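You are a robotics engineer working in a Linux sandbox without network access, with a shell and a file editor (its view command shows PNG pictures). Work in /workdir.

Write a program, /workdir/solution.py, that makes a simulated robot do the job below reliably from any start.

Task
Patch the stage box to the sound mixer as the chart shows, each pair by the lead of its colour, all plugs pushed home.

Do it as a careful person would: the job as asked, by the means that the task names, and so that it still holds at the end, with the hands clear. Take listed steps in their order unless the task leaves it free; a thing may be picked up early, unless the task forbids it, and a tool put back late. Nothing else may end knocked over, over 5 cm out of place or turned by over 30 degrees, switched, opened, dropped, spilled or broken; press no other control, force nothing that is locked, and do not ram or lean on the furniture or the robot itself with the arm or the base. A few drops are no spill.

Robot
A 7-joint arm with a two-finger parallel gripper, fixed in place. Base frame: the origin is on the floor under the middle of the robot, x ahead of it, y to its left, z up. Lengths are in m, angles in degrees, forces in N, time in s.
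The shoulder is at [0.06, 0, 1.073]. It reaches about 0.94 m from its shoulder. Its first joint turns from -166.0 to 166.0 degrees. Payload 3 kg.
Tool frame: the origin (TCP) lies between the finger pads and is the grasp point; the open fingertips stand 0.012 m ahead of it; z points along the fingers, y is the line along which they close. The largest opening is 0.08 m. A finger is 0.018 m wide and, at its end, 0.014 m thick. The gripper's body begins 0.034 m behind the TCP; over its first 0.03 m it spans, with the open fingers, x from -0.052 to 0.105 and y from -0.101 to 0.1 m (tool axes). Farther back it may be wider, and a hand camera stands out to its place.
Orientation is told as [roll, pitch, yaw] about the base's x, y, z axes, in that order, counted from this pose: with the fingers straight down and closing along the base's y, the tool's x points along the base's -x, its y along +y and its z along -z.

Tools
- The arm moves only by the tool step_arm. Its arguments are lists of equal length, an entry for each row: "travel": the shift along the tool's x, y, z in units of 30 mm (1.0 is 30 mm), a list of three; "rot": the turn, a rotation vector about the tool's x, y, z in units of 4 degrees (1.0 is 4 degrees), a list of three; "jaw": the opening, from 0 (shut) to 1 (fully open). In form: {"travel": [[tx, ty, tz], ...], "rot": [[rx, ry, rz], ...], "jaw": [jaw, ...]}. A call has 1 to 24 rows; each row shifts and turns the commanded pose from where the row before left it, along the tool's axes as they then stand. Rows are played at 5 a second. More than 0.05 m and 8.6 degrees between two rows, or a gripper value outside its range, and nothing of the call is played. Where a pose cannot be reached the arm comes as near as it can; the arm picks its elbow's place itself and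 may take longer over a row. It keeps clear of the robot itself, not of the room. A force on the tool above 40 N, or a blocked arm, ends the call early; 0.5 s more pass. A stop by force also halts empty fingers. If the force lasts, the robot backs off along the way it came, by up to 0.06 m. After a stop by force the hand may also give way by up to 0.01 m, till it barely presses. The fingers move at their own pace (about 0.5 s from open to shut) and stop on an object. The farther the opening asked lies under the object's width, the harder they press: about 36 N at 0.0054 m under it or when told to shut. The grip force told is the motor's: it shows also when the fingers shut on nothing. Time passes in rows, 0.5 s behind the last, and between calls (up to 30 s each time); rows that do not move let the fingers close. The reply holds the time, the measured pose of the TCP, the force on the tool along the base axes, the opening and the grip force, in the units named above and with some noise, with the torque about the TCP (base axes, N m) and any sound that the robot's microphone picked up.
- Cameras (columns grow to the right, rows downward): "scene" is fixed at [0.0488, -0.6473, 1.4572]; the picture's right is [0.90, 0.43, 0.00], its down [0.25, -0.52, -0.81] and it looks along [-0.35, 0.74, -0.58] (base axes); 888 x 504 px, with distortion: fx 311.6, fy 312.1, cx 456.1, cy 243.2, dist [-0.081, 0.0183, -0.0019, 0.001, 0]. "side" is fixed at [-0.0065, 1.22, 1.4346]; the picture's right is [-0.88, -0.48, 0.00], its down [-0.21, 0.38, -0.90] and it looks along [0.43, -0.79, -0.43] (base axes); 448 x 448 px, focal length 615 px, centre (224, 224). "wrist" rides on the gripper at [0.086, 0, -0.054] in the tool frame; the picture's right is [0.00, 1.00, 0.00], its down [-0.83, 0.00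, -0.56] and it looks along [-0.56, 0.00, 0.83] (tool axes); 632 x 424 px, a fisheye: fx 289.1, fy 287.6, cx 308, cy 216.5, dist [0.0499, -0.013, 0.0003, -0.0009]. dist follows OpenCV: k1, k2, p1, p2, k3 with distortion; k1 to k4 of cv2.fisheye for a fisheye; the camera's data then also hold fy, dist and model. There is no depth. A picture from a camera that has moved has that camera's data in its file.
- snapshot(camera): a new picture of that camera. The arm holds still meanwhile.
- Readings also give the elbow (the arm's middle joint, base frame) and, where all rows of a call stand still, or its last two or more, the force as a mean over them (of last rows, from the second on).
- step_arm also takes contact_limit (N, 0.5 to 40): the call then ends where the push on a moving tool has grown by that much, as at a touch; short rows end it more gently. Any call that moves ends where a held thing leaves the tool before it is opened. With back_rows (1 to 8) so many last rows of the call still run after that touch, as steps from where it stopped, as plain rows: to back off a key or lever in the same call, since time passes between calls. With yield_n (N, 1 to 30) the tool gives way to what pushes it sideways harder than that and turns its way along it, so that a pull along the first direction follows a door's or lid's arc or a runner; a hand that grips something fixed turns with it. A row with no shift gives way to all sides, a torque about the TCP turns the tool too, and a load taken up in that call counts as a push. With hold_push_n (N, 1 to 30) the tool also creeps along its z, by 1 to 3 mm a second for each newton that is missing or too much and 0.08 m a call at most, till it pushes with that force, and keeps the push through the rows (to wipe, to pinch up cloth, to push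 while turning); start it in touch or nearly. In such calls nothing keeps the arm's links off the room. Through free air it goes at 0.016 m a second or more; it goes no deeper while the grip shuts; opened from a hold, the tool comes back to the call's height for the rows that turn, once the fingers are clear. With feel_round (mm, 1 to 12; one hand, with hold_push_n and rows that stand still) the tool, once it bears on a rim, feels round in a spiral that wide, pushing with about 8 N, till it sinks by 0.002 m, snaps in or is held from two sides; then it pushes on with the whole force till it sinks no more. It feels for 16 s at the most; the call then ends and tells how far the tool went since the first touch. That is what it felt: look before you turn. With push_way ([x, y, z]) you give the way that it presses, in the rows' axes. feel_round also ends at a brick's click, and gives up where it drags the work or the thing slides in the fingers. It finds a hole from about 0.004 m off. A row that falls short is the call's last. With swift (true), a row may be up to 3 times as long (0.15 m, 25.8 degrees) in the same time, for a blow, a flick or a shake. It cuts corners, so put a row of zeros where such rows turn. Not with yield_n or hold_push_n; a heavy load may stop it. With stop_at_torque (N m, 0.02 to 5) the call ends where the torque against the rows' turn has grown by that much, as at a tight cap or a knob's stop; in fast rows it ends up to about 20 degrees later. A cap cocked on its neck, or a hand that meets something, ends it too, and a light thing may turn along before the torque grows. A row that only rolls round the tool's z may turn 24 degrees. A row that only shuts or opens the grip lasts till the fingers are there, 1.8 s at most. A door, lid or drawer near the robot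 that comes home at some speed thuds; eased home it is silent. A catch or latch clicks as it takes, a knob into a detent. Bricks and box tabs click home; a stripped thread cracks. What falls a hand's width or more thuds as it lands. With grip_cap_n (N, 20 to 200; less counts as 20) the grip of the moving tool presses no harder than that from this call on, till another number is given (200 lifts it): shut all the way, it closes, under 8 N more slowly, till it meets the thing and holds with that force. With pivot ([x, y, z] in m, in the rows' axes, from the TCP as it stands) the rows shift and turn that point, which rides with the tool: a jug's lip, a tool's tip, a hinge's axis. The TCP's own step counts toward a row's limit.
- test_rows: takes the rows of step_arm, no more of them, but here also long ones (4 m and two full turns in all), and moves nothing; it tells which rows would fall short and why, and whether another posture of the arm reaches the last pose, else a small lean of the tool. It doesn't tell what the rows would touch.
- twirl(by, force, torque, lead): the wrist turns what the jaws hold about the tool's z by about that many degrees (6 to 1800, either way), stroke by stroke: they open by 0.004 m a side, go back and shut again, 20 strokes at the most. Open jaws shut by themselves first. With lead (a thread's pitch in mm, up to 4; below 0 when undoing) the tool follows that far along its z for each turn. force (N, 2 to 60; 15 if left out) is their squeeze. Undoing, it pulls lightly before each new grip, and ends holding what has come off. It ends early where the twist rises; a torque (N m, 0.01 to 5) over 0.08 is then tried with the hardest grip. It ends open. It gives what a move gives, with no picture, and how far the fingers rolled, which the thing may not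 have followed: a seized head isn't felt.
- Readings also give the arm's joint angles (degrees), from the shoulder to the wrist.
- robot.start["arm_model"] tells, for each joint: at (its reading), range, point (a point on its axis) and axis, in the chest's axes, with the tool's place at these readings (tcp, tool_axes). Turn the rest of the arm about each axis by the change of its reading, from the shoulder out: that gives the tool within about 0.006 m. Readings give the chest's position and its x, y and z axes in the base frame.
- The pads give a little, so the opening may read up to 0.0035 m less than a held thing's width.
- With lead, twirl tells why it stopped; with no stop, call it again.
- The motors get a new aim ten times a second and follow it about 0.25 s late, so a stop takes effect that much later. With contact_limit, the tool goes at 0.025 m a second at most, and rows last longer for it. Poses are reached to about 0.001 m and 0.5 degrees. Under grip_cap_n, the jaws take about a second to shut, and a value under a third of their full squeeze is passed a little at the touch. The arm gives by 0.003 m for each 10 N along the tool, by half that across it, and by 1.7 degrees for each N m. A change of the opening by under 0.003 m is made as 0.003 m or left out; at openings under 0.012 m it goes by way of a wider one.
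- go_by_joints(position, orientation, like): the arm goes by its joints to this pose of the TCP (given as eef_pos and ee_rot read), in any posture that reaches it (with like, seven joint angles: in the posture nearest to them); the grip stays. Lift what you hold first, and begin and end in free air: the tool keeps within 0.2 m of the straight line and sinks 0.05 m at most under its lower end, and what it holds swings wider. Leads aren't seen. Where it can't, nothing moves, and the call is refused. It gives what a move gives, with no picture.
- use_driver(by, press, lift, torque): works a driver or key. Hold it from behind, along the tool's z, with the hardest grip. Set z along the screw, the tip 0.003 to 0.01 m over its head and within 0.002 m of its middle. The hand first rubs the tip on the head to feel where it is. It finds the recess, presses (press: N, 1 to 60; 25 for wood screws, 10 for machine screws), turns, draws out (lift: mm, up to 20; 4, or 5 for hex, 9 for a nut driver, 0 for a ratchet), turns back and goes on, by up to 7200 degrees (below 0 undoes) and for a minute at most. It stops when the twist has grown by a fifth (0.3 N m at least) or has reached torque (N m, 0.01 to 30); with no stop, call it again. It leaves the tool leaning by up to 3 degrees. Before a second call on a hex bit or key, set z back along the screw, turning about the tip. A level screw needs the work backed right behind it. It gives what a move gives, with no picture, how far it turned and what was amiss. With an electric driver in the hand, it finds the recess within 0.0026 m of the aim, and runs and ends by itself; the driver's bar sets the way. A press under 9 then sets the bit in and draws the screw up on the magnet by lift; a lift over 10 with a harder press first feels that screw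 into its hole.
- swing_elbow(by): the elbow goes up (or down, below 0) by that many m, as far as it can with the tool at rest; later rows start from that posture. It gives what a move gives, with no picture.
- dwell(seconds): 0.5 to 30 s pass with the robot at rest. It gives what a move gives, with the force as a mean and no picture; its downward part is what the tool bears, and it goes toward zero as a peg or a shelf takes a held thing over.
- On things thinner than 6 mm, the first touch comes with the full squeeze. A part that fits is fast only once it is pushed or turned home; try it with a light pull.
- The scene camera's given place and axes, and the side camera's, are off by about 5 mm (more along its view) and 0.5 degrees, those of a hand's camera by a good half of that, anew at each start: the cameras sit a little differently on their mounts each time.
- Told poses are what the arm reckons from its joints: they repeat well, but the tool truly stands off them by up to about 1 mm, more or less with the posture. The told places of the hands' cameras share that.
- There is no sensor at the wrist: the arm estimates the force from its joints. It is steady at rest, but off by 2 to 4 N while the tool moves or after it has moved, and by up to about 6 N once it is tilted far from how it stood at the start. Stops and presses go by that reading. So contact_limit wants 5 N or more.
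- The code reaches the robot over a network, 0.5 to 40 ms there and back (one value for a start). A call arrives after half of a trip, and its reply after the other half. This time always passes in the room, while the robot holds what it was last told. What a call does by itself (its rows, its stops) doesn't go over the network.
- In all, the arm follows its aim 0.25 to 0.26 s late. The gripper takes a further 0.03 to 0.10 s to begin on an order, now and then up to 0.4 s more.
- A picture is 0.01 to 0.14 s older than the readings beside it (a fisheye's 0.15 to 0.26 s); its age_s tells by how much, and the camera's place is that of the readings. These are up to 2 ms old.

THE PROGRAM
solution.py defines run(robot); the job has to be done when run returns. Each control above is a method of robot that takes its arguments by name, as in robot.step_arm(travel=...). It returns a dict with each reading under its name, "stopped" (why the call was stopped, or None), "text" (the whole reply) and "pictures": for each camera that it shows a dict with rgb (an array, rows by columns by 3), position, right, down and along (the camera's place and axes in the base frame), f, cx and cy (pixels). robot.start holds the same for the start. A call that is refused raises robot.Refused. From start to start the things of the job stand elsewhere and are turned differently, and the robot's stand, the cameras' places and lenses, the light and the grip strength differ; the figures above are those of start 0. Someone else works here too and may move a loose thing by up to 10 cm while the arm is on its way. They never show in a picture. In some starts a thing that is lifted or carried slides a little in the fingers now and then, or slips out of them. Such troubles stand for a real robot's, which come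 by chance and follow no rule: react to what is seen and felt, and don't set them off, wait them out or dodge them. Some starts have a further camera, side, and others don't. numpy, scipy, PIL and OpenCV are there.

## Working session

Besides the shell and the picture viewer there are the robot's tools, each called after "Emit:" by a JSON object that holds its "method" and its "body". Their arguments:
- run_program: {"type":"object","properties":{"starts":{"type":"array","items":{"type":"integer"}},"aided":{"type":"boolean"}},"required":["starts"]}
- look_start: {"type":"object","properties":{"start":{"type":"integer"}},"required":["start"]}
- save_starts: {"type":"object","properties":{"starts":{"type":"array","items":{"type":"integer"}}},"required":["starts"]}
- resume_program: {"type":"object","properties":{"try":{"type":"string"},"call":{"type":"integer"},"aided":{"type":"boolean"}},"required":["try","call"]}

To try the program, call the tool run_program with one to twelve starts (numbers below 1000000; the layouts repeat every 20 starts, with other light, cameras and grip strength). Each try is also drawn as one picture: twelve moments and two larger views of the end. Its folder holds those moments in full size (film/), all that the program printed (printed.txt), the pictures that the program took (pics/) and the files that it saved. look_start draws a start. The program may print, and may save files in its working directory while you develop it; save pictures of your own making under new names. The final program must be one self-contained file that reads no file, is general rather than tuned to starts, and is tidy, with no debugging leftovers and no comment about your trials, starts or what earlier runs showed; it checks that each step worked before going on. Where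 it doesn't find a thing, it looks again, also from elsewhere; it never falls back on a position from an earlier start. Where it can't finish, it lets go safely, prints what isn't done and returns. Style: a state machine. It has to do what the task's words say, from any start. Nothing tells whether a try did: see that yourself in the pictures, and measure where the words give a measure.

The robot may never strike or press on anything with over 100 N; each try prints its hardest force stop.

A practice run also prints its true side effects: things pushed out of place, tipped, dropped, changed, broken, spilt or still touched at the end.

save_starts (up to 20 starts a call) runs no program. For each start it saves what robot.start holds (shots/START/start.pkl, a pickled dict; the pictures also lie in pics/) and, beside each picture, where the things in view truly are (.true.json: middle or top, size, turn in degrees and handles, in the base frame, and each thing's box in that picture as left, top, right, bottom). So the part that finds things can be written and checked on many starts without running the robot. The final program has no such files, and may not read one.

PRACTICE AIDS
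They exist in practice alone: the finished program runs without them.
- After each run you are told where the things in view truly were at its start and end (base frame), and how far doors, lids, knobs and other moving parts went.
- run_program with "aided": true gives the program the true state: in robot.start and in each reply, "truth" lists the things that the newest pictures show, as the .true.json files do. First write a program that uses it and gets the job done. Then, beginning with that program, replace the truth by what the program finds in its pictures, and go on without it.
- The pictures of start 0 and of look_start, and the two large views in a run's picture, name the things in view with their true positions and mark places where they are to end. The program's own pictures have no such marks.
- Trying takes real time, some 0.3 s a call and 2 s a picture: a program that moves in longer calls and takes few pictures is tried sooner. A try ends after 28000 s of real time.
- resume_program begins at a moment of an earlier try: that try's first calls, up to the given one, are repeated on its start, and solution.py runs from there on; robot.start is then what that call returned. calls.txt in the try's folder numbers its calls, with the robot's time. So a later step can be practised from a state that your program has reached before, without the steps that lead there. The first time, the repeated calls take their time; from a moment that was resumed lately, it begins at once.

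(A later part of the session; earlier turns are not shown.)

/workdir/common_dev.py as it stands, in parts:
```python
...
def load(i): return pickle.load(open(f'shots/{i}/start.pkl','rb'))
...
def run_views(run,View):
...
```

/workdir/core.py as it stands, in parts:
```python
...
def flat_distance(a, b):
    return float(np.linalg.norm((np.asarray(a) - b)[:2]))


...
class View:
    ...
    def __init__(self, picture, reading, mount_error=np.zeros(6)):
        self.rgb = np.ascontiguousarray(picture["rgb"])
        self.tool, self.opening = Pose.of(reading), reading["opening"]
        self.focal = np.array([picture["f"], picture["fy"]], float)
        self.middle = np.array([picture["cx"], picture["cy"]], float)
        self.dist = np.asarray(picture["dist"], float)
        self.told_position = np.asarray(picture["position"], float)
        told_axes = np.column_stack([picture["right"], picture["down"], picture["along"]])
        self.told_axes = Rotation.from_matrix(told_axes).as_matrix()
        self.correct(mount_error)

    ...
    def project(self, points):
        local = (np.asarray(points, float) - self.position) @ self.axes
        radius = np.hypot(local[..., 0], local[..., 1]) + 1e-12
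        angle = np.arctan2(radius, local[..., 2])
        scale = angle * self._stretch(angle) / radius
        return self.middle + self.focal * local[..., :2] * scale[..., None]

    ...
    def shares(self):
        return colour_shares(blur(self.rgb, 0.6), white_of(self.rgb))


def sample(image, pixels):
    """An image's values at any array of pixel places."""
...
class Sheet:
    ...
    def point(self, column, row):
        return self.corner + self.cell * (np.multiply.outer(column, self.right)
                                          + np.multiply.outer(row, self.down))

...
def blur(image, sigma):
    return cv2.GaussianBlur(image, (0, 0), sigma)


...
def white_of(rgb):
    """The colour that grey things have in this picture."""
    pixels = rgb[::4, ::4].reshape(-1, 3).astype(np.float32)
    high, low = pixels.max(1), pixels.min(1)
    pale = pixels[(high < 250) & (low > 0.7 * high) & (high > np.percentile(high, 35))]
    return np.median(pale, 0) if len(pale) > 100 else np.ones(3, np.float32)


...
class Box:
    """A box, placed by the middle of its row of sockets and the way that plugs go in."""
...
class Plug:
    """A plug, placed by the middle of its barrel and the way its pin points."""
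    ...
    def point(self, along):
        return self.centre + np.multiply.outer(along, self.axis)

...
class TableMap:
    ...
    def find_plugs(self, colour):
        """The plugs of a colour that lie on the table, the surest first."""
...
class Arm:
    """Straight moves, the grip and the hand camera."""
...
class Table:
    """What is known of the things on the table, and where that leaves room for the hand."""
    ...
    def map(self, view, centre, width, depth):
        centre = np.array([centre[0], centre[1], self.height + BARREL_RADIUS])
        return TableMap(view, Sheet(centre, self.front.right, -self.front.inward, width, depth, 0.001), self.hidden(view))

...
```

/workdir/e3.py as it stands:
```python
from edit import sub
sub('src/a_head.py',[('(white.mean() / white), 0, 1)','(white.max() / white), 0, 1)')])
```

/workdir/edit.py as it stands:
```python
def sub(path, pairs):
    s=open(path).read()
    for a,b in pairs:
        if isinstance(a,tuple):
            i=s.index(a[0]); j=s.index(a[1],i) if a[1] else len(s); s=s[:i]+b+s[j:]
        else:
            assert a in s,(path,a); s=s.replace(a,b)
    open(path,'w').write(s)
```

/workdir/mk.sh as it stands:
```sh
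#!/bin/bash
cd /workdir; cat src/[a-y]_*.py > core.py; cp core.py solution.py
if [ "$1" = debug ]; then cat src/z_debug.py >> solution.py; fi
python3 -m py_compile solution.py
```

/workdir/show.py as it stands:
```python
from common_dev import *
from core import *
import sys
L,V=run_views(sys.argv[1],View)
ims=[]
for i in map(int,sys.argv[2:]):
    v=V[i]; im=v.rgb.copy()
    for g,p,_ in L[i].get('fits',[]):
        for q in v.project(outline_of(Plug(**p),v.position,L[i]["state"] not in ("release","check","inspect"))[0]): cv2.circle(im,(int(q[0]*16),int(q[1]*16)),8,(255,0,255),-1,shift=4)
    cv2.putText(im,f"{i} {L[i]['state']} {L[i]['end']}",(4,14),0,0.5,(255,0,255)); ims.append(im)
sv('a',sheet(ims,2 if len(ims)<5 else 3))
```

Emit:
{"method": "run_program", "body": {"starts": [200,201,203,205,206,207,209,210,211,212,213,217], "aided": true}}

```text
start 200: the program ran to its end; ended at 928 s after 671 calls; force stops 0; side effects: none; picture: runs/033_start200/film.png
truly, at the start (base frame, m): red lead middle [0.538, 0.246, 0.743]; red plug middle [0.546, 0.536, 0.747], turned 178.0 degrees; red plug middle [0.531, -0.044, 0.747], turned -2.0 degrees; yellow lead middle [0.421, 0.11, 0.743]; yellow plug middle [0.43, 0.4, 0.747], turned 176.0 degrees; yellow plug middle [0.412, -0.18, 0.747], turned 2.0 degrees; green lead middle [0.611, 0.271, 0.743]; green plug middle [0.619, 0.561, 0.747], turned 177.0 degrees; green plug middle [0.617, -0.018, 0.747], turned 5.0 degrees; blue lead middle [0.468, 0.087, 0.744]; blue plug middle [0.481, 0.376, 0.747], turned 0.0 degrees; blue plug middle [0.459, -0.202, 0.747], turned -177.0 degrees; white lead middle [0.583, 0.093, 0.743]; white plug middle [0.604, 0.382, 0.747], turned -3.0 degrees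; white plug middle [0.558, -0.196, 0.747], turned 175.0 degrees; orange lead middle [0.461, 0.205, 0.744]
truly, at the end (base frame, m): red lead middle [0.513, 0.247, 0.755]; red plug middle [0.631, 0.432, 0.78], turned -80.0 degrees; red plug middle [0.634, 0.081, 0.78], turned 105.0 degrees; yellow lead middle [0.492, 0.251, 0.757]; yellow plug middle [0.635, 0.392, 0.78], turned -81.0 degrees; yellow plug middle [0.633, 0.121, 0.78], turned 140.0 degrees; green lead middle [0.524, 0.189, 0.757]; green plug middle [0.638, 0.352, 0.78], turned -85.0 degrees; green plug middle [0.636, 0.001, 0.78], turned -89.0 degrees; blue lead middle [0.512, 0.129, 0.757]; blue plug middle [0.642, 0.312, 0.78], turned -83.0 degrees; blue plug middle [0.637, -0.039, 0.78], turned -89.0 degrees; white lead middle [0.565, 0.131, 0.76]; white plug middle [0.646, 0.273, 0.78], turned -82.0 degrees; white plug middle [0.635, 0.041, 0.78], turned -88.0 degrees; orange lead middle [0.506, 0.076, 0.757]
All leads are plugged in as the chart shows.
dry0 tug0 mag1 y1 dro1 o0 r1 maw0 w0 b0 w1 g1 mag0 g0 y0 b1 o1 r0 | pics 111 calls 671 cpu 48 track min 0.90 margin 0.35

start 201: the program ran to its end; ended at 982 s after 712 calls; force stops 1, the hardest at 40 N; side effects: none; picture: runs/033_start201/film.png
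truly, at the start (base frame, m): red lead middle [0.278, 0.461, 0.743]; red plug middle [0.08, 0.673, 0.747], turned -137.0 degrees; red plug middle [0.477, 0.251, 0.747], turned 44.0 degrees; yellow lead middle [0.361, 0.267, 0.745]; yellow plug middle [0.139, 0.45, 0.747], turned -135.0 degrees; yellow plug middle [0.596, 0.098, 0.747], turned 53.0 degrees; green lead middle [0.325, 0.512, 0.743]; green plug middle [0.125, 0.723, 0.747], turned -136.0 degrees; green plug middle [0.522, 0.3, 0.747], turned 44.0 degrees; blue lead middle [0.331, 0.372, 0.743]; blue plug middle [0.125, 0.576, 0.747], turned 60.0 degrees; blue plug middle [0.537, 0.168, 0.747], turned -137.0 degrees; white lead middle [0.448, 0.406, 0.743]; white plug middle [0.248, 0.617, 0.747], turned -138.0 degrees; white plug middle [0.648, 0.197, 0.747], turned 43.0 degrees; orange lead middle [0.244, 0.401, 0.743]
truly, at the end (base frame, m): red lead middle [0.261, 0.47, 0.759]; red plug middle [0.225, 0.665, 0.78], turned -50.0 degrees; red plug middle [0.494, 0.444, 0.78], turned 125.0 degrees; yellow lead middle [0.258, 0.459, 0.76]; yellow plug middle [0.254, 0.636, 0.78], turned -10.0 degrees; yellow plug middle [0.472, 0.477, 0.78], turned 133.0 degrees; green lead middle [0.313, 0.417, 0.755]; green plug middle [0.282, 0.608, 0.78], turned -45.0 degrees; green plug middle [0.537, 0.377, 0.78], turned -59.0 degrees; blue lead middle [0.339, 0.371, 0.759]; blue plug middle [0.31, 0.579, 0.78], turned 118.0 degrees; blue plug middle [0.559, 0.343, 0.78], turned -58.0 degrees; white lead middle [0.359, 0.359, 0.757]; white plug middle [0.338, 0.551, 0.78], turned -44.0 degrees; white plug middle [0.516, 0.41, 0.78], turned -57.0 degrees; orange lead middle [0.367, 0.325, 0.757]
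All leads are plugged in as the chart shows.
dro1 mao0 o0 dry0 y1 pry1 pry1 r1 maw0 w0 b0 mag1 w1 g1 mag0 g0 y0 b1 o1 r0 | pics 116 calls 712 cpu 50 track min 0.92 margin 0.36

start 203: the program ran to its end; ended at 993 s after 717 calls; force stops 0; side effects: none; picture: runs/033_start203/film.png
truly, at the start (base frame, m): red lead middle [0.422, 0.549, 0.743]; red plug middle [0.224, 0.761, 0.747], turned -137.0 degrees; red plug middle [0.621, 0.339, 0.747], turned 44.0 degrees; yellow lead middle [0.416, 0.385, 0.743]; yellow plug middle [0.204, 0.583, 0.747], turned -135.0 degrees; yellow plug middle [0.628, 0.188, 0.747], turned 51.0 degrees; green lead middle [0.459, 0.566, 0.743]; green plug middle [0.258, 0.775, 0.747], turned -137.0 degrees; green plug middle [0.661, 0.358, 0.747], turned 45.0 degrees; blue lead middle [0.475, 0.431, 0.744]; blue plug middle [0.255, 0.62, 0.747], turned 44.0 degrees; blue plug middle [0.689, 0.236, 0.747], turned -132.0 degrees; white lead middle [0.539, 0.449, 0.743]; white plug middle [0.339, 0.659, 0.747], turned 53.0 degrees; white plug middle [0.74, 0.24, 0.747], turned 56.0 degrees; orange lead middle [0.387, 0.49, 0.743]
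truly, at the end (base frame, m): red lead middle [0.392, 0.512, 0.757]; red plug middle [0.371, 0.721, 0.78], turned -35.0 degrees; red plug middle [0.6, 0.472, 0.78], turned -48.0 degrees; yellow lead middle [0.389, 0.494, 0.758]; yellow plug middle [0.403, 0.698, 0.78], turned -33.0 degrees; yellow plug middle [0.573, 0.501, 0.78], turned 137.0 degrees; green lead middle [0.458, 0.464, 0.757]; green plug middle [0.436, 0.675, 0.78], turned -33.0 degrees; green plug middle [0.656, 0.414, 0.78], turned 134.0 degrees; blue lead middle [0.483, 0.424, 0.761]; blue plug middle [0.469, 0.652, 0.78], turned -33.0 degrees; blue plug middle [0.683, 0.385, 0.78], turned -47.0 degrees; white lead middle [0.504, 0.415, 0.757]; white plug middle [0.502, 0.63, 0.78], turned 143.0 degrees; white plug middle [0.628, 0.443, 0.78], turned -48.0 degrees; orange lead middle [0.523, 0.384, 0.759]
All leads are plugged in as the chart shows.
dry0 y1 dro1 o0 mar1 r1 maw0 w0 b0 mag1 maw1 w1 mag1 g1 mag0 g0 y0 b1 o1 r0 | pics 121 calls 717 cpu 54 track min 0.91 margin 0.41

start 205: the program ran to its end; ended at 913 s after 665 calls; force stops 0; side effects: none; picture: runs/033_start205/film.png
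truly, at the start (base frame, m): red lead middle [0.396, 0.481, 0.743]; red plug middle [0.192, 0.687, 0.747], turned -136.0 degrees; red plug middle [0.602, 0.277, 0.747], turned 46.0 degrees; yellow lead middle [0.399, 0.325, 0.743]; yellow plug middle [0.195, 0.532, 0.747], turned -137.0 degrees; yellow plug middle [0.604, 0.12, 0.747], turned 47.0 degrees; green lead middle [0.46, 0.517, 0.743]; green plug middle [0.253, 0.721, 0.747], turned -135.0 degrees; green plug middle [0.668, 0.315, 0.747], turned 46.0 degrees; blue lead middle [0.43, 0.402, 0.743]; blue plug middle [0.225, 0.607, 0.747], turned 55.0 degrees; blue plug middle [0.635, 0.197, 0.747], turned -137.0 degrees; white lead middle [0.539, 0.363, 0.743]; white plug middle [0.33, 0.564, 0.747], turned 54.0 degrees; white plug middle [0.748, 0.162, 0.747], turned 59.0 degrees; orange lead middle [0.347, 0.412, 0.743]
truly, at the end (base frame, m): red lead middle [0.36, 0.507, 0.758]; red plug middle [0.33, 0.707, 0.78], turned -48.0 degrees; red plug middle [0.585, 0.477, 0.78], turned 130.0 degrees; yellow lead middle [0.353, 0.495, 0.759]; yellow plug middle [0.355, 0.676, 0.78], turned 128.0 degrees; yellow plug middle [0.56, 0.508, 0.78], turned 132.0 degrees; green lead middle [0.416, 0.454, 0.756]; green plug middle [0.381, 0.645, 0.78], turned -49.0 degrees; green plug middle [0.635, 0.415, 0.78], turned 132.0 degrees; blue lead middle [0.438, 0.414, 0.758]; blue plug middle [0.406, 0.614, 0.78], turned 56.0 degrees; blue plug middle [0.66, 0.384, 0.78], turned -52.0 degrees; white lead middle [0.474, 0.434, 0.756]; white plug middle [0.432, 0.583, 0.78], turned -48.0 degrees; white plug middle [0.61, 0.446, 0.78], turned -50.0 degrees; orange lead middle [0.47, 0.358, 0.758]
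All leads are plugged in as the chart shows.
dry0 y1 dro1 o0 r1 maw0 w0 b0 mag1 w1 g1 mag0 g0 y0 b1 o1 r0 prr0 | pics 111 calls 665 cpu 47 track min 0.90 margin 0.37

start 206: the program ran to its end; ended at 936 s after 674 calls; force stops 0; side effects: none; picture: runs/033_start206/film.png
truly, at the start (base frame, m): red lead middle [0.4, 0.431, 0.743]; red plug middle [0.201, 0.642, 0.747], turned -137.0 degrees; red plug middle [0.6, 0.221, 0.747], turned 44.0 degrees; yellow lead middle [0.45, 0.194, 0.747]; yellow plug middle [0.252, 0.404, 0.747], turned 38.0 degrees; yellow plug middle [0.663, 0.001, 0.747], turned -135.0 degrees; green lead middle [0.442, 0.479, 0.743]; green plug middle [0.243, 0.69, 0.747], turned -137.0 degrees; green plug middle [0.643, 0.27, 0.747], turned 44.0 degrees; blue lead middle [0.415, 0.272, 0.745]; blue plug middle [0.21, 0.468, 0.747], turned 62.0 degrees; blue plug middle [0.601, 0.052, 0.747], turned -130.0 degrees; white lead middle [0.506, 0.365, 0.743]; white plug middle [0.295, 0.564, 0.747], turned 56.0 degrees; white plug middle [0.718, 0.167, 0.747], turned 59.0 degrees; orange lead middle [0.391, 0.365, 0.743]
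truly, at the end (base frame, m): red lead middle [0.358, 0.428, 0.758]; red plug middle [0.325, 0.631, 0.78], turned -54.0 degrees; red plug middle [0.58, 0.397, 0.78], turned 135.0 degrees; yellow lead middle [0.346, 0.415, 0.761]; yellow plug middle [0.351, 0.6, 0.78], turned 134.0 degrees; yellow plug middle [0.552, 0.426, 0.78], turned -46.0 degrees; green lead middle [0.412, 0.382, 0.757]; green plug middle [0.378, 0.57, 0.78], turned 1.0 degrees; green plug middle [0.634, 0.338, 0.78], turned 138.0 degrees; blue lead middle [0.442, 0.333, 0.759]; blue plug middle [0.404, 0.54, 0.78], turned 122.0 degrees; blue plug middle [0.661, 0.309, 0.78], turned -51.0 degrees; white lead middle [0.468, 0.384, 0.757]; white plug middle [0.43, 0.51, 0.78], turned 96.0 degrees; white plug middle [0.607, 0.367, 0.78], turned -47.0 degrees; orange lead middle [0.476, 0.282, 0.757]
All leads are plugged in as the chart shows.
dry0 y1 dro1 o0 r1 maw0 w0 b0 mag1 w1 g1 mag0 g0 b1 y0! puy0 y0 o1 r0 | pics 117 calls 674 cpu 49 track min 0.87 margin 0.32

start 207: the program ran to its end; ended at 1001 s after 698 calls; force stops 0; side effects: none; picture: runs/033_start207/film.png
truly, at the start (base frame, m): red lead middle [0.4, 0.561, 0.744]; red plug middle [0.243, 0.804, 0.747], turned -147.0 degrees; red plug middle [0.528, 0.304, 0.747], turned -1.0 degrees; yellow lead middle [0.385, 0.346, 0.743]; yellow plug middle [0.174, 0.545, 0.747], turned -135.0 degrees; yellow plug middle [0.597, 0.148, 0.747], turned 49.0 degrees; green lead middle [0.419, 0.518, 0.744]; green plug middle [0.2, 0.708, 0.747], turned -133.0 degrees; green plug middle [0.636, 0.326, 0.747], turned 48.0 degrees; blue lead middle [0.528, 0.376, 0.743]; blue plug middle [0.314, 0.56,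 0.749], turned 125.0 degrees; blue plug middle [0.757, 0.202, 0.747], turned 54.0 degrees; white lead middle [0.481, 0.416, 0.744]; white plug middle [0.26, 0.589, 0.748], turned 75.0 degrees; white plug middle [0.682, 0.209, 0.747], turned -132.0 degrees; orange lead middle [0.352, 0.468, 0.743]
truly, at the end (base frame, m): red lead middle [0.361, 0.52, 0.757]; red plug middle [0.341, 0.728, 0.78], turned -49.0 degrees; red plug middle [0.578, 0.468, 0.78], turned 130.0 degrees; yellow lead middle [0.356, 0.501, 0.76]; yellow plug middle [0.367, 0.697, 0.78], turned -47.0 degrees; yellow plug middle [0.553, 0.499, 0.78], turned 158.0 degrees; green lead middle [0.413, 0.457, 0.761]; green plug middle [0.393, 0.667, 0.78], turned 131.0 degrees; green plug middle [0.628, 0.405, 0.78], turned 128.0 degrees; blue lead middle [0.44, 0.421, 0.758]; blue plug middle [0.419, 0.636, 0.78], turned -39.0 degrees; blue plug middle [0.653, 0.374, 0.78], turned -54.0 degrees; white lead middle [0.41, 0.427, 0.758]; white plug middle [0.445, 0.606, 0.78], turned -49.0 degrees; white plug middle [0.603, 0.436, 0.78], turned -52.0 degrees; orange lead middle [0.468, 0.372, 0.758]
All leads are plugged in as the chart shows.
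dry0 y1 dro1 o0 w0 mar1 r1 b0 mag1 w1 g1 pug1 g1 g0 y0 mab1 b1 o1 mar0 r0 pur0 r0 | pics 119 calls 698 cpu 52 track min 0.90 margin 0.35

start 209: the program ran to its end; ended at 890 s after 637 calls; force stops 0; side effects: none; picture: runs/033_start209/film.png
truly, at the start (base frame, m): red lead middle [0.356, 0.521, 0.743]; red plug middle [0.153, 0.728, 0.747], turned -136.0 degrees; red plug middle [0.559, 0.314, 0.747], turned 45.0 degrees; yellow lead middle [0.391, 0.372, 0.743]; yellow plug middle [0.183, 0.575, 0.747], turned -136.0 degrees; yellow plug middle [0.599, 0.17, 0.747], turned 48.0 degrees; green lead middle [0.41, 0.564, 0.743]; green plug middle [0.206, 0.77, 0.747], turned -136.0 degrees; green plug middle [0.625, 0.371, 0.747], turned 52.0 degrees; blue lead middle [0.428, 0.422, 0.743]; blue plug middle [0.221, 0.626, 0.747], turned 55.0 degrees; blue plug middle [0.634, 0.219, 0.747], turned -137.0 degrees; white lead middle [0.505, 0.437, 0.743]; white plug middle [0.282, 0.623, 0.747], turned 67.0 degrees; white plug middle [0.729, 0.253, 0.747], turned -133.0 degrees; orange lead middle [0.306, 0.478, 0.743]
truly, at the end (base frame, m): red lead middle [0.343, 0.529, 0.757]; red plug middle [0.307, 0.74, 0.78], turned -42.0 degrees; red plug middle [0.559, 0.5, 0.78], turned 132.0 degrees; yellow lead middle [0.334, 0.52, 0.758]; yellow plug middle [0.337, 0.713, 0.78], turned -38.0 degrees; yellow plug middle [0.533, 0.531, 0.78], turned 163.0 degrees; green lead middle [0.398, 0.487, 0.755]; green plug middle [0.367, 0.687, 0.78], turned -40.0 degrees; green plug middle [0.611, 0.439, 0.78], turned 132.0 degrees; blue lead middle [0.426, 0.441, 0.757]; blue plug middle [0.396, 0.66, 0.78], turned -14.0 degrees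; blue plug middle [0.637, 0.409, 0.78], turned -51.0 degrees; white lead middle [0.459, 0.453, 0.755]; white plug middle [0.426, 0.633, 0.78], turned -40.0 degrees; white plug middle [0.585, 0.47, 0.78], turned -49.0 degrees; orange lead middle [0.457, 0.398, 0.757]
All leads are plugged in as the chart shows.
dry0 puy0 dry0 y1 dro1 o0 r1 w0 b0 mag1 w1 g1 mag0 g0 y0 b1 o1 r0 | pics 108 calls 637 cpu 46 track min 0.85 margin 0.33

start 210: the program ran to its end; ended at 944 s after 696 calls; force stops 0; side effects: none; picture: runs/033_start210/film.png
truly, at the start (base frame, m): red lead middle [0.374, 0.574, 0.743]; red plug middle [0.174, 0.785, 0.747], turned -136.0 degrees; red plug middle [0.581, 0.37, 0.747], turned 48.0 degrees; yellow lead middle [0.399, 0.415, 0.743]; yellow plug middle [0.19, 0.616, 0.747], turned -135.0 degrees; yellow plug middle [0.61, 0.216, 0.747], turned 49.0 degrees; green lead middle [0.415, 0.621, 0.743]; green plug middle [0.208, 0.824, 0.747], turned -135.0 degrees; green plug middle [0.624, 0.419, 0.747], turned 46.0 degrees; blue lead middle [0.46, 0.432, 0.743]; blue plug middle [0.264, 0.647, 0.747], turned 56.0 degrees; blue plug middle [0.655, 0.218, 0.747], turned -140.0 degrees; white lead middle [0.479, 0.488, 0.743]; white plug middle [0.276, 0.695, 0.747], turned 54.0 degrees; white plug middle [0.682, 0.281, 0.747], turned 51.0 degrees; orange lead middle [0.339, 0.541, 0.743]
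truly, at the end (base frame, m): red lead middle [0.358, 0.571, 0.756]; red plug middle [0.337, 0.79, 0.78], turned -47.0 degrees; red plug middle [0.561, 0.525, 0.78], turned -47.0 degrees; yellow lead middle [0.346, 0.558, 0.757]; yellow plug middle [0.364, 0.761, 0.78], turned -43.0 degrees; yellow plug middle [0.532, 0.552, 0.78], turned 158.0 degrees; green lead middle [0.415, 0.531, 0.756]; green plug middle [0.392, 0.732, 0.78], turned -45.0 degrees; green plug middle [0.619, 0.47, 0.78], turned 137.0 degrees; blue lead middle [0.444, 0.482, 0.758]; blue plug middle [0.419, 0.703, 0.78], turned 105.0 degrees; blue plug middle [0.648, 0.442, 0.78], turned -47.0 degrees; white lead middle [0.484, 0.503, 0.755]; white plug middle [0.447, 0.674, 0.78], turned -44.0 degrees; white plug middle [0.59, 0.497, 0.78], turned -43.0 degrees; orange lead middle [0.476, 0.435, 0.758]
All leads are plugged in as the chart shows.
dry0 y1 dro1 o0 mar1 r1 maw0 w0 b0 mag1 w1 g1 mag0 g0 y0 b1 o1 r0 prr0 | pics 118 calls 696 cpu 52 track min 0.91 margin 0.35

start 211: the program ran to its end; ended at 949 s after 677 calls; force stops 0; side effects: none; picture: runs/033_start211/film.png
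truly, at the start (base frame, m): red lead middle [0.296, 0.441, 0.743]; red plug middle [0.09, 0.644, 0.747], turned 44.0 degrees; red plug middle [0.485, 0.222, 0.747], turned -146.0 degrees; yellow lead middle [0.328, 0.283, 0.743]; yellow plug middle [0.126, 0.491, 0.747], turned -137.0 degrees; yellow plug middle [0.531, 0.076, 0.747], turned 47.0 degrees; green lead middle [0.343, 0.497, 0.744]; green plug middle [0.154, 0.717, 0.747], turned -140.0 degrees; green plug middle [0.53, 0.275, 0.747], turned 35.0 degrees; blue lead middle [0.357, 0.357, 0.743]; blue plug middle [0.148, 0.558, 0.747], turned 74.0 degrees; blue plug middle [0.568, 0.159, 0.747], turned -147.0 degrees; white lead middle [0.471, 0.348, 0.743]; white plug middle [0.242, 0.526, 0.747], turned 64.0 degrees; white plug middle [0.701, 0.17, 0.747], turned 109.0 degrees; orange lead middle [0.271, 0.367, 0.743]
truly, at the end (base frame, m): red lead middle [0.28, 0.43, 0.758]; red plug middle [0.261, 0.625, 0.78], turned -38.0 degrees; red plug middle [0.505, 0.396, 0.78], turned -56.0 degrees; yellow lead middle [0.282, 0.412, 0.758]; yellow plug middle [0.292, 0.6, 0.78], turned -35.0 degrees; yellow plug middle [0.481, 0.428, 0.78], turned 133.0 degrees; green lead middle [0.343, 0.379, 0.758]; green plug middle [0.323, 0.575, 0.78], turned 139.0 degrees; green plug middle [0.552, 0.332, 0.78], turned 126.0 degrees; blue lead middle [0.378, 0.326, 0.758]; blue plug middle [0.354, 0.55, 0.78], turned -34.0 degrees; blue plug middle [0.576, 0.3, 0.78], turned -55.0 degrees; white lead middle [0.393, 0.326, 0.758]; white plug middle [0.385, 0.524, 0.78], turned -22.0 degrees; white plug middle [0.528, 0.364, 0.78], turned -55.0 degrees; orange lead middle [0.4, 0.291, 0.759]
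All leads are plugged in as the chart shows.
dry0 y1 dro1 o0 r1 maw0 w0 b0 mag1 maw1 w1 g1 mag0 g0 y0 b1 o1 r0 | pics 111 calls 677 cpu 50 track min 0.92 margin 0.39

start 212: the program ran to its end; ended at 1068 s after 746 calls; force stops 0; side effects: none; picture: runs/033_start212/film.png
truly, at the start (base frame, m): red lead middle [0.506, 0.218, 0.743]; red plug middle [0.501, 0.508, 0.747], turned -179.0 degrees; red plug middle [0.513, -0.072, 0.747], turned 2.0 degrees; yellow lead middle [0.428, 0.119, 0.743]; yellow plug middle [0.436, 0.409, 0.747], turned 177.0 degrees; yellow plug middle [0.421, -0.171, 0.747], turned 1.0 degrees; green lead middle [0.6, 0.258, 0.743]; green plug middle [0.623, 0.548, 0.747], turned 175.0 degrees; green plug middle [0.579, -0.031, 0.747], turned -4.0 degrees; blue lead middle [0.489, 0.13, 0.743]; blue plug middle [0.489, 0.42, 0.747], turned 10.0 degrees; blue plug middle [0.489, -0.16, 0.747], turned 178.0 degrees; white lead middle [0.565, 0.058, 0.743]; white plug middle [0.558, 0.348, 0.747], turned 10.0 degrees; white plug middle [0.572, -0.232, 0.747], turned 14.0 degrees; orange lead middle [0.458, 0.229, 0.743]
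truly, at the end (base frame, m): red lead middle [0.505, 0.261, 0.758]; red plug middle [0.623, 0.42, 0.78], turned -88.0 degrees; red plug middle [0.646, 0.08, 0.78], turned -161.0 degrees; yellow lead middle [0.494, 0.255, 0.76]; yellow plug middle [0.623, 0.38, 0.78], turned 71.0 degrees; yellow plug middle [0.655, 0.119, 0.78], turned 97.0 degrees; green lead middle [0.486, 0.202, 0.75]; green plug middle [0.456, 0.483, 0.747], turned -2.0 degrees; green plug middle [0.629, 0.002, 0.78], turned 170.0 degrees; blue lead middle [0.489, 0.138, 0.758]; blue plug middle [0.624, 0.3, 0.78], turned -86.0 degrees; blue plug middle [0.621, -0.038, 0.78], turned -104.0 degrees; white lead middle [0.501, 0.115, 0.754]; white plug middle [0.625, 0.26, 0.78], turned -87.0 degrees; white plug middle [0.638, 0.041, 0.78], turned -102.0 degrees; orange lead middle [0.478, 0.085, 0.757]
Not done: the green lead is not home in the stage box.
dry0 y1 dro1 o0 r1 maw0 w0 b0 mag1 w1 g1 mag0 mag0 mag0 mag0 mag0 mag0 mag0 mag0 y0 b1 o1 r0 g0! g0! mag0 g0! g0! mag0 g0! | pics 142 calls 746 cpu 71 track min 0.87 margin 0.36

start 213: the program ran to its end; ended at 878 s after 638 calls; force stops 0; side effects: none; picture: runs/033_start213/film.png
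truly, at the start (base frame, m): red lead middle [0.287, 0.576, 0.743]; red plug middle [0.074, 0.773, 0.747], turned -133.0 degrees; red plug middle [0.502, 0.381, 0.747], turned 49.0 degrees; yellow lead middle [0.438, 0.378, 0.745]; yellow plug middle [0.203, 0.54, 0.747], turned 46.0 degrees; yellow plug middle [0.661, 0.2, 0.747], turned -139.0 degrees; green lead middle [0.338, 0.591, 0.745]; green plug middle [0.146, 0.805, 0.747], turned -132.0 degrees; green plug middle [0.481, 0.342, 0.747], turned 18.0 degrees; blue lead middle [0.392, 0.417, 0.743]; blue plug middle [0.2, 0.634, 0.747], turned 47.0 degrees; blue plug middle [0.585, 0.201, 0.747], turned -140.0 degrees; white lead middle [0.483, 0.469, 0.743]; white plug middle [0.263, 0.658, 0.747], turned 50.0 degrees; white plug middle [0.704, 0.281, 0.747], turned 123.0 degrees; orange lead middle [0.296, 0.471, 0.743]
truly, at the end (base frame, m): red lead middle [0.276, 0.578, 0.757]; red plug middle [0.258, 0.775, 0.78], turned -38.0 degrees; red plug middle [0.499, 0.552, 0.78], turned 133.0 degrees; yellow lead middle [0.276, 0.566, 0.759]; yellow plug middle [0.289, 0.75, 0.78], turned 141.0 degrees; yellow plug middle [0.476, 0.585, 0.78], turned 126.0 degrees; green lead middle [0.331, 0.556, 0.764]; green plug middle [0.321, 0.725, 0.78], turned 141.0 degrees; green plug middle [0.546, 0.487, 0.78], turned 126.0 degrees; blue lead middle [0.368, 0.479, 0.758]; blue plug middle [0.352, 0.7, 0.78], turned 109.0 degrees; blue plug middle [0.569, 0.455, 0.78], turned -56.0 degrees; white lead middle [0.39, 0.474, 0.754]; white plug middle [0.383, 0.675, 0.78], turned -32.0 degrees; white plug middle [0.522, 0.519, 0.78], turned -55.0 degrees; orange lead middle [0.398, 0.439, 0.758]
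All leads are plugged in as the chart shows.
dro1 mao0 o0 dry0 y1 r1 maw0 w0 b0 w1 mag1 g1 mag0 g0 y0 b1 o1 r0 | pics 109 calls 638 cpu 47 track min 0.82 margin 0.27

start 217: the program ran to its end; ended at 1004 s after 727 calls; force stops 0; side effects: none; picture: runs/033_start217/film.png
truly, at the start (base frame, m): red lead middle [0.404, 0.531, 0.743]; red plug middle [0.198, 0.735, 0.747], turned -135.0 degrees; red plug middle [0.612, 0.329, 0.747], turned 46.0 degrees; yellow lead middle [0.4, 0.413, 0.743]; yellow plug middle [0.197, 0.62, 0.747], turned -138.0 degrees; yellow plug middle [0.604, 0.207, 0.747], turned 56.0 degrees; green lead middle [0.464, 0.61, 0.744]; green plug middle [0.274, 0.829, 0.747], turned -139.0 degrees; green plug middle [0.616, 0.368, 0.747], turned 8.0 degrees; blue lead middle [0.481, 0.402, 0.743]; blue plug middle [0.278, 0.609, 0.747], turned 54.0 degrees; blue plug middle [0.681, 0.192, 0.747], turned -139.0 degrees; white lead middle [0.553, 0.485, 0.743]; white plug middle [0.328, 0.668, 0.747], turned -137.0 degrees; white plug middle [0.778, 0.302, 0.747], turned 52.0 degrees; orange lead middle [0.328, 0.511, 0.744]
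truly, at the end (base frame, m): red lead middle [0.394, 0.57, 0.758]; red plug middle [0.374, 0.779, 0.78], turned -58.0 degrees; red plug middle [0.609, 0.515, 0.78], turned 138.0 degrees; yellow lead middle [0.38, 0.559, 0.758]; yellow plug middle [0.395, 0.745, 0.78], turned -52.0 degrees; yellow plug middle [0.584, 0.546, 0.78], turned 138.0 degrees; green lead middle [0.443, 0.511, 0.756]; green plug middle [0.416, 0.711, 0.78], turned -56.0 degrees; green plug middle [0.66, 0.453, 0.78], turned 131.0 degrees; blue lead middle [0.465, 0.471, 0.757]; blue plug middle [0.437, 0.677, 0.78], turned -51.0 degrees; blue plug middle [0.685, 0.422, 0.78], turned -52.0 degrees; white lead middle [0.492, 0.483, 0.756]; white plug middle [0.459, 0.643, 0.78], turned -56.0 degrees; white plug middle [0.635, 0.484, 0.78], turned -50.0 degrees; orange lead middle [0.492, 0.414, 0.758]
All leads are plugged in as the chart shows.
dry0 may1 dro1 mao0 o0 y1 mar1 r1 maw0 w0 b0 mag1 w1 g1 mag0 g0 y0 b1 o1 r0 prr0 | pics 120 calls 727 cpu 54 track min 0.86 margin 0.28
```

```bash
cd /workdir; awk '/move_aside \(.green., 0\)/{f=1} f' runs/033_start212/trace.txt | cut -c1-200 | head -60; echo ...; awk '/pick_up \(.green., 0\)/{f=1} f' runs/033_start212/trace.txt | cut -c1-200 | head -30
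```

```text
move_aside ('green', 0) call406 t567
  pic 70
scan  call409 t571
  pic 71
  pic 72
   r0:0.95(-389,119,87) o1:0.94(398,201,-89) y0:0.96(-374,205,88) g0:0.94(-322,8,71) b1:0.99(311,153,-80)
choose  call416 t581
move_aside ('green', 0) call416 t581
  pic 73
scan  call419 t586
  pic 74
  pic 75
   r0:0.95(-389,119,90) o1:0.95(398,200,-90) y0:0.96(-373,205,86) g0:0.95(-322,7,71) b1:0.99(311,153,-80)
choose  call426 t596
move_aside ('green', 0) call426 t596
  pic 76
scan  call429 t602
  pic 77
  pic 78
   r0:0.95(-389,120,87) o1:0.94(398,200,-90) y0:0.96(-374,205,88) g0:0.94(-322,8,71) b1:0.99(311,153,-80)
choose  call436 t611
move_aside ('green', 0) call436 t611
  pic 79
scan  call439 t617
  pic 80
  pic 81
   r0:0.95(-389,119,87) o1:0.94(398,201,-90) y0:0.96(-374,205,86) g0:0.94(-323,8,70) b1:0.99(311,153,-80)
choose  call446 t626
move_aside ('green', 0) call446 t626
  pic 82
scan  call449 t632
  pic 83
  pic 84
   r0:0.95(-389,120,87) o1:0.94(398,200,-90) y0:0.96(-374,205,88) g0:0.94(-321,8,71) b1:0.99(312,153,-81)
choose  call456 t641
move_aside ('green', 0) call456 t641
  pic 85
scan  call459 t647
  pic 86
  pic 87
   r0:0.95(-389,119,88) o1:0.94(398,200,-91) y0:0.96(-373,206,87) g0:0.94(-321,7,72) b1:0.99(312,153,-80)
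choose  call466 t656
move_aside ('green', 0) call466 t656
  pic 88
scan  call469 t662
  pic 89
  pic 90
   r0:0.95(-389,119,87) o1:0.94(397,200,-90) y0:0.96(-374,206,87) g0:0.94(-322,8,71) b1:0.99(311,153,-80)
choose  call476 t671
move_aside ('green', 0) call476 t671
  pic 91
  fit green d[-2.2, 0.0, -0.0] yaw0.4 slope-0.0 z0.7470 s0.89
  fit green d[-2.3, 0.2, 0.2] yaw0.1 slope-0.6 z0.7472 s0.89
  place ('green', 0) MAKE_ROOM grasp op0.044 yaw-17 lean10 roll0 room8.9 -> ([-337.3, 165.0], 3) 0.2s
  descend True miss[0.1, -0.7, -0.7] F[2.8, 1.1, -1.9]
  call483 t684 {'grip_cap_n': 20} F[2.9, 1.0, -1.6] op0.0293 rot[-0.1, -10.2, -15.6] heard=None stop=None 
let_go ('green', 0) call488 t695
scan  call490 t699
  pic 92
  pic 93
...
pick_up ('green', 0) call641 t904
  pic 118
scan  call644 t909
  pic 119
  pic 120
   g0:0.99(-309,170,71)
choose  call651 t920
pick_up ('green', 0) call651 t920
  pic 121
scan  call654 t926
  pic 122
  pic 123
   g0:0.99(-309,170,72)
choose  call661 t938
move_aside ('green', 0) call661 t938
  pic 124
  fit green d[-0.5, 0.4, 0.0] yaw3.8 slope0.0 z0.7470 s0.88
  fit green d[0.1, 0.0, -0.5] yaw3.9 slope-0.3 z0.7465 s0.88
  place ('green', 0) MAKE_ROOM grasp op0.044 yaw-19 lean-0 roll0 room43.0 -> ([-308.3, 193.1], -4) 0.2s
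  descend True miss[-0.5, -0.1, 0.1] F[2.3, -0.4, 0.3]
  call668 t951 {'grip_cap_n': 20} F[1.0, -1.1, 3.7] op0.0293 rot[0.0, 0.3, -17.2] heard=None stop=None 
let_go ('green', 0) call673 t959
scan  call675 t962
  pic 125
  pic 126
   g0:0.99(-310,195,84)
choose  call682 t974
pick_up ('green', 0) call682 t974
  pic 127
scan  call685 t979
```

```bash
cd /workdir; python3 show.py 033_start212 70 91 118 124; python3 - <<'E'
from common_dev import *
from core import *
L,V=run_views('033_start212',View)
for i in (70,91,118,124):
    v=V[i]; w=white_of(v.rgb); t=L[i-1]['table']['loose'][('green',0)]; p=Plug(**t)
    px=v.project(p.point(np.array([-.01,0,.01]))); c=sample(blur(v.rgb.astype(np.float32),1.0),px)
    b=np.clip(c/255*(w.max()/w),0,1).astype(np.float32)
    print(i,w,c.round(),cv2.cvtColor(b[None],cv2.COLOR_RGB2HSV)[0].round(2),sample(v.shares['green'],px).round(2))
E
```

```text
70 [94. 92. 83.] [[ 6. 20.  9.]
 [ 8. 22.  9.]
 [10. 26. 11.]] [[1.3449e+02 6.8000e-01 8.0000e-02]
 [1.3084e+02 6.5000e-01 9.0000e-02]
 [1.2878e+02 6.1000e-01 1.0000e-01]] [0.39 0.42 0.52]
91 [104. 102.  92.] [[ 8. 22. 11.]
 [ 9. 26. 12.]
 [10. 28. 13.]] [[1.3670e+02 6.4000e-01 9.0000e-02]
 [1.3522e+02 6.7000e-01 1.0000e-01]
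 [1.3497e+02 6.6000e-01 1.1000e-01]] [0.41 0.82 0.87]
118 [83. 80. 72.] [[ 9. 23. 11.]
 [ 9. 20. 10.]
 [ 8. 19.  9.]] [[1.3490e+02 6.3000e-01 1.0000e-01]
 [1.3323e+02 5.6000e-01 8.0000e-02]
 [1.3397e+02 6.0000e-01 8.0000e-02]] [0.48 0.13 0.17]
124 [86. 84. 75.] [[17. 40. 17.]
 [14. 35. 15.]
 [ 7. 22.  9.]] [[1.2684e+02 6.0000e-01 1.6000e-01]
 [1.2908e+02 6.0000e-01 1.4000e-01]
 [1.3115e+02 7.0000e-01 9.0000e-02]] [1.   1.   0.55]
```

View /workdir/view/a.png

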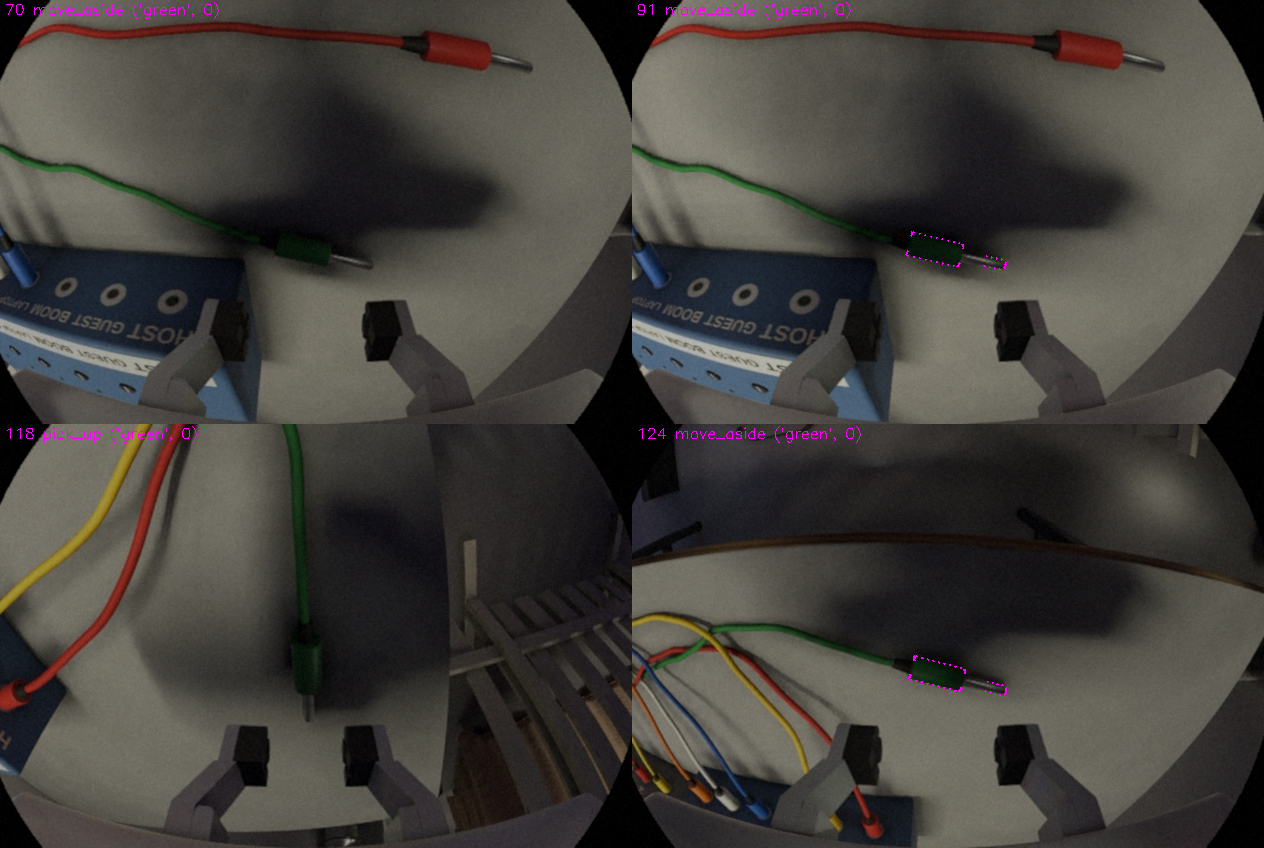

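```bash
cd /workdir; cat > t33.py <<'E'
from common_dev import *
from core import *
import sys, core
class R: start=load(0); Refused=Exception
for run in sys.argv[1:]:
    L,V=run_views(run,View); o=[]; ws=[]
    for i in range(2,len(L)):
        if L[i]['state'] in('pick_up','move_aside') and not (L[i-1]['state']==L[i]['state']=='pick_up'):
            t=next(L[j]['table'] for j in range(i-1,0,-1) if 'table' in L[j])
            if L[i]['end'] not in t['loose']: continue
            g=Plug(**t['loose'][L[i]['end']]); T=Table(Arm(R),[Box(*b) for b in t['boxes']],None); T.sockets=t['sockets']; T.seated=t['seated']
            v=V[i]; m=T.map(v,g.centre,.2,.2); ws.append(white_of(v.rgb).max())
            ps=[p for p in m.find_plugs(g.colour) if flat_distance(p.centre,g.centre)<.025 and p.axis@g.axis>.8]
            o.append((round(ps[0].score,2) if ps else 0,g.colour[0],i))
    print(run,'white %d..%d'%(min(ws),max(ws)),sorted(o)[:5])
E
R="033_start212 033_start210 033_start203 033_start209 033_start213 033_start217 032_start208 032_start74"; python3 t33.py $R
cat > e6.py <<'E'
from edit import sub
sub('src/a_head.py',[('''        self.rgb = np.ascontiguousarray(picture["rgb"])
''','''        self.rgb = brightened(picture["rgb"])
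'''),
('''    return np.median(pale, 0) if len(pale) > 100 else np.ones(3, np.float32)
''','''    return np.median(pale, 0) if len(pale) > 100 else np.full(3, 255, np.float32)


def brightened(rgb):
    """The picture, made lighter if it is dim."""
    gain = np.clip(170 / white_of(rgb).max(), 1, 4)
    return np.clip(np.round(rgb * np.float32(gain)), 0, 255).astype(np.uint8)
''')])
E
PYTHONPATH=. python3 e6.py; ./mk.sh debug; python3 t33.py $R
```

```text
033_start212 white 80..107 [(0, 'g', 70), (0, 'g', 73), (0, 'g', 76), (0, 'g', 79), (0, 'g', 82)]
033_start210 white 120..177 [(0.87, 'w', 63), (0.91, 'g', 78), (0.94, 'b', 54), (0.94, 'o', 25), (0.94, 'r', 106)]
033_start203 white 123..144 [(0.75, 'y', 19), (0.88, 'r', 36), (0.9, 'b', 98), (0.91, 'b', 56), (0.92, 'w', 48)]
033_start209 white 145..188 [(0.72, 'y', 22), (0.91, 'w', 58), (0.95, 'g', 64), (0.95, 'o', 93), (0.96, 'b', 87)]
033_start213 white 154..204 [(0.89, 'y', 31), (0.91, 'w', 46), (0.92, 'w', 58), (0.94, 'b', 88), (0.94, 'o', 16)]
033_start217 white 148..207 [(0.8, 'r', 108), (0.92, 'y', 34), (0.92, 'y', 90), (0.93, 'g', 73), (0.93, 'o', 28)]
032_start208 white 145..211 [(0.82, 'w', 46), (0.84, 'g', 58), (0.88, 'g', 61), (0.88, 'g', 70), (0.92, 'r', 37)]
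032_start74 white 141..212 [(0.73, 'y', 19), (0.89, 'w', 66), (0.91, 'r', 51), (0.92, 'o', 25), (0.92, 'o', 33)]
033_start212 white 149..170 [(0.71, 'y', 94), (0.81, 'y', 19), (0.88, 'w', 43), (0.89, 'w', 58), (0.9, 'b', 100)]
033_start210 white 169..177 [(0.87, 'w', 63), (0.92, 'g', 78), (0.93, 'r', 106), (0.94, 'b', 54), (0.94, 'o', 25)]
033_start203 white 166..170 [(0.75, 'y', 19), (0.87, 'r', 36), (0.9, 'b', 98), (0.91, 'b', 56), (0.92, 'w', 68)]
033_start209 white 139..188 [(0.7, 'y', 22), (0.91, 'w', 58), (0.95, 'b', 87), (0.95, 'g', 64), (0.95, 'o', 93)]
033_start213 white 146..204 [(0.89, 'y', 31), (0.91, 'w', 46), (0.92, 'w', 58), (0.94, 'b', 88), (0.94, 'o', 16)]
033_start217 white 169..207 [(0.8, 'r', 108), (0.92, 'y', 34), (0.92, 'y', 90), (0.93, 'g', 73), (0.93, 'o', 28)]
032_start208 white 148..211 [(0.82, 'w', 46), (0.84, 'g', 58), (0.88, 'g', 61), (0.88, 'g', 70), (0.92, 'r', 37)]
032_start74 white 163..212 [(0.73, 'y', 19), (0.87, 'y', 16), (0.89, 'w', 66), (0.91, 'r', 51), (0.92, 'o', 25)]
```

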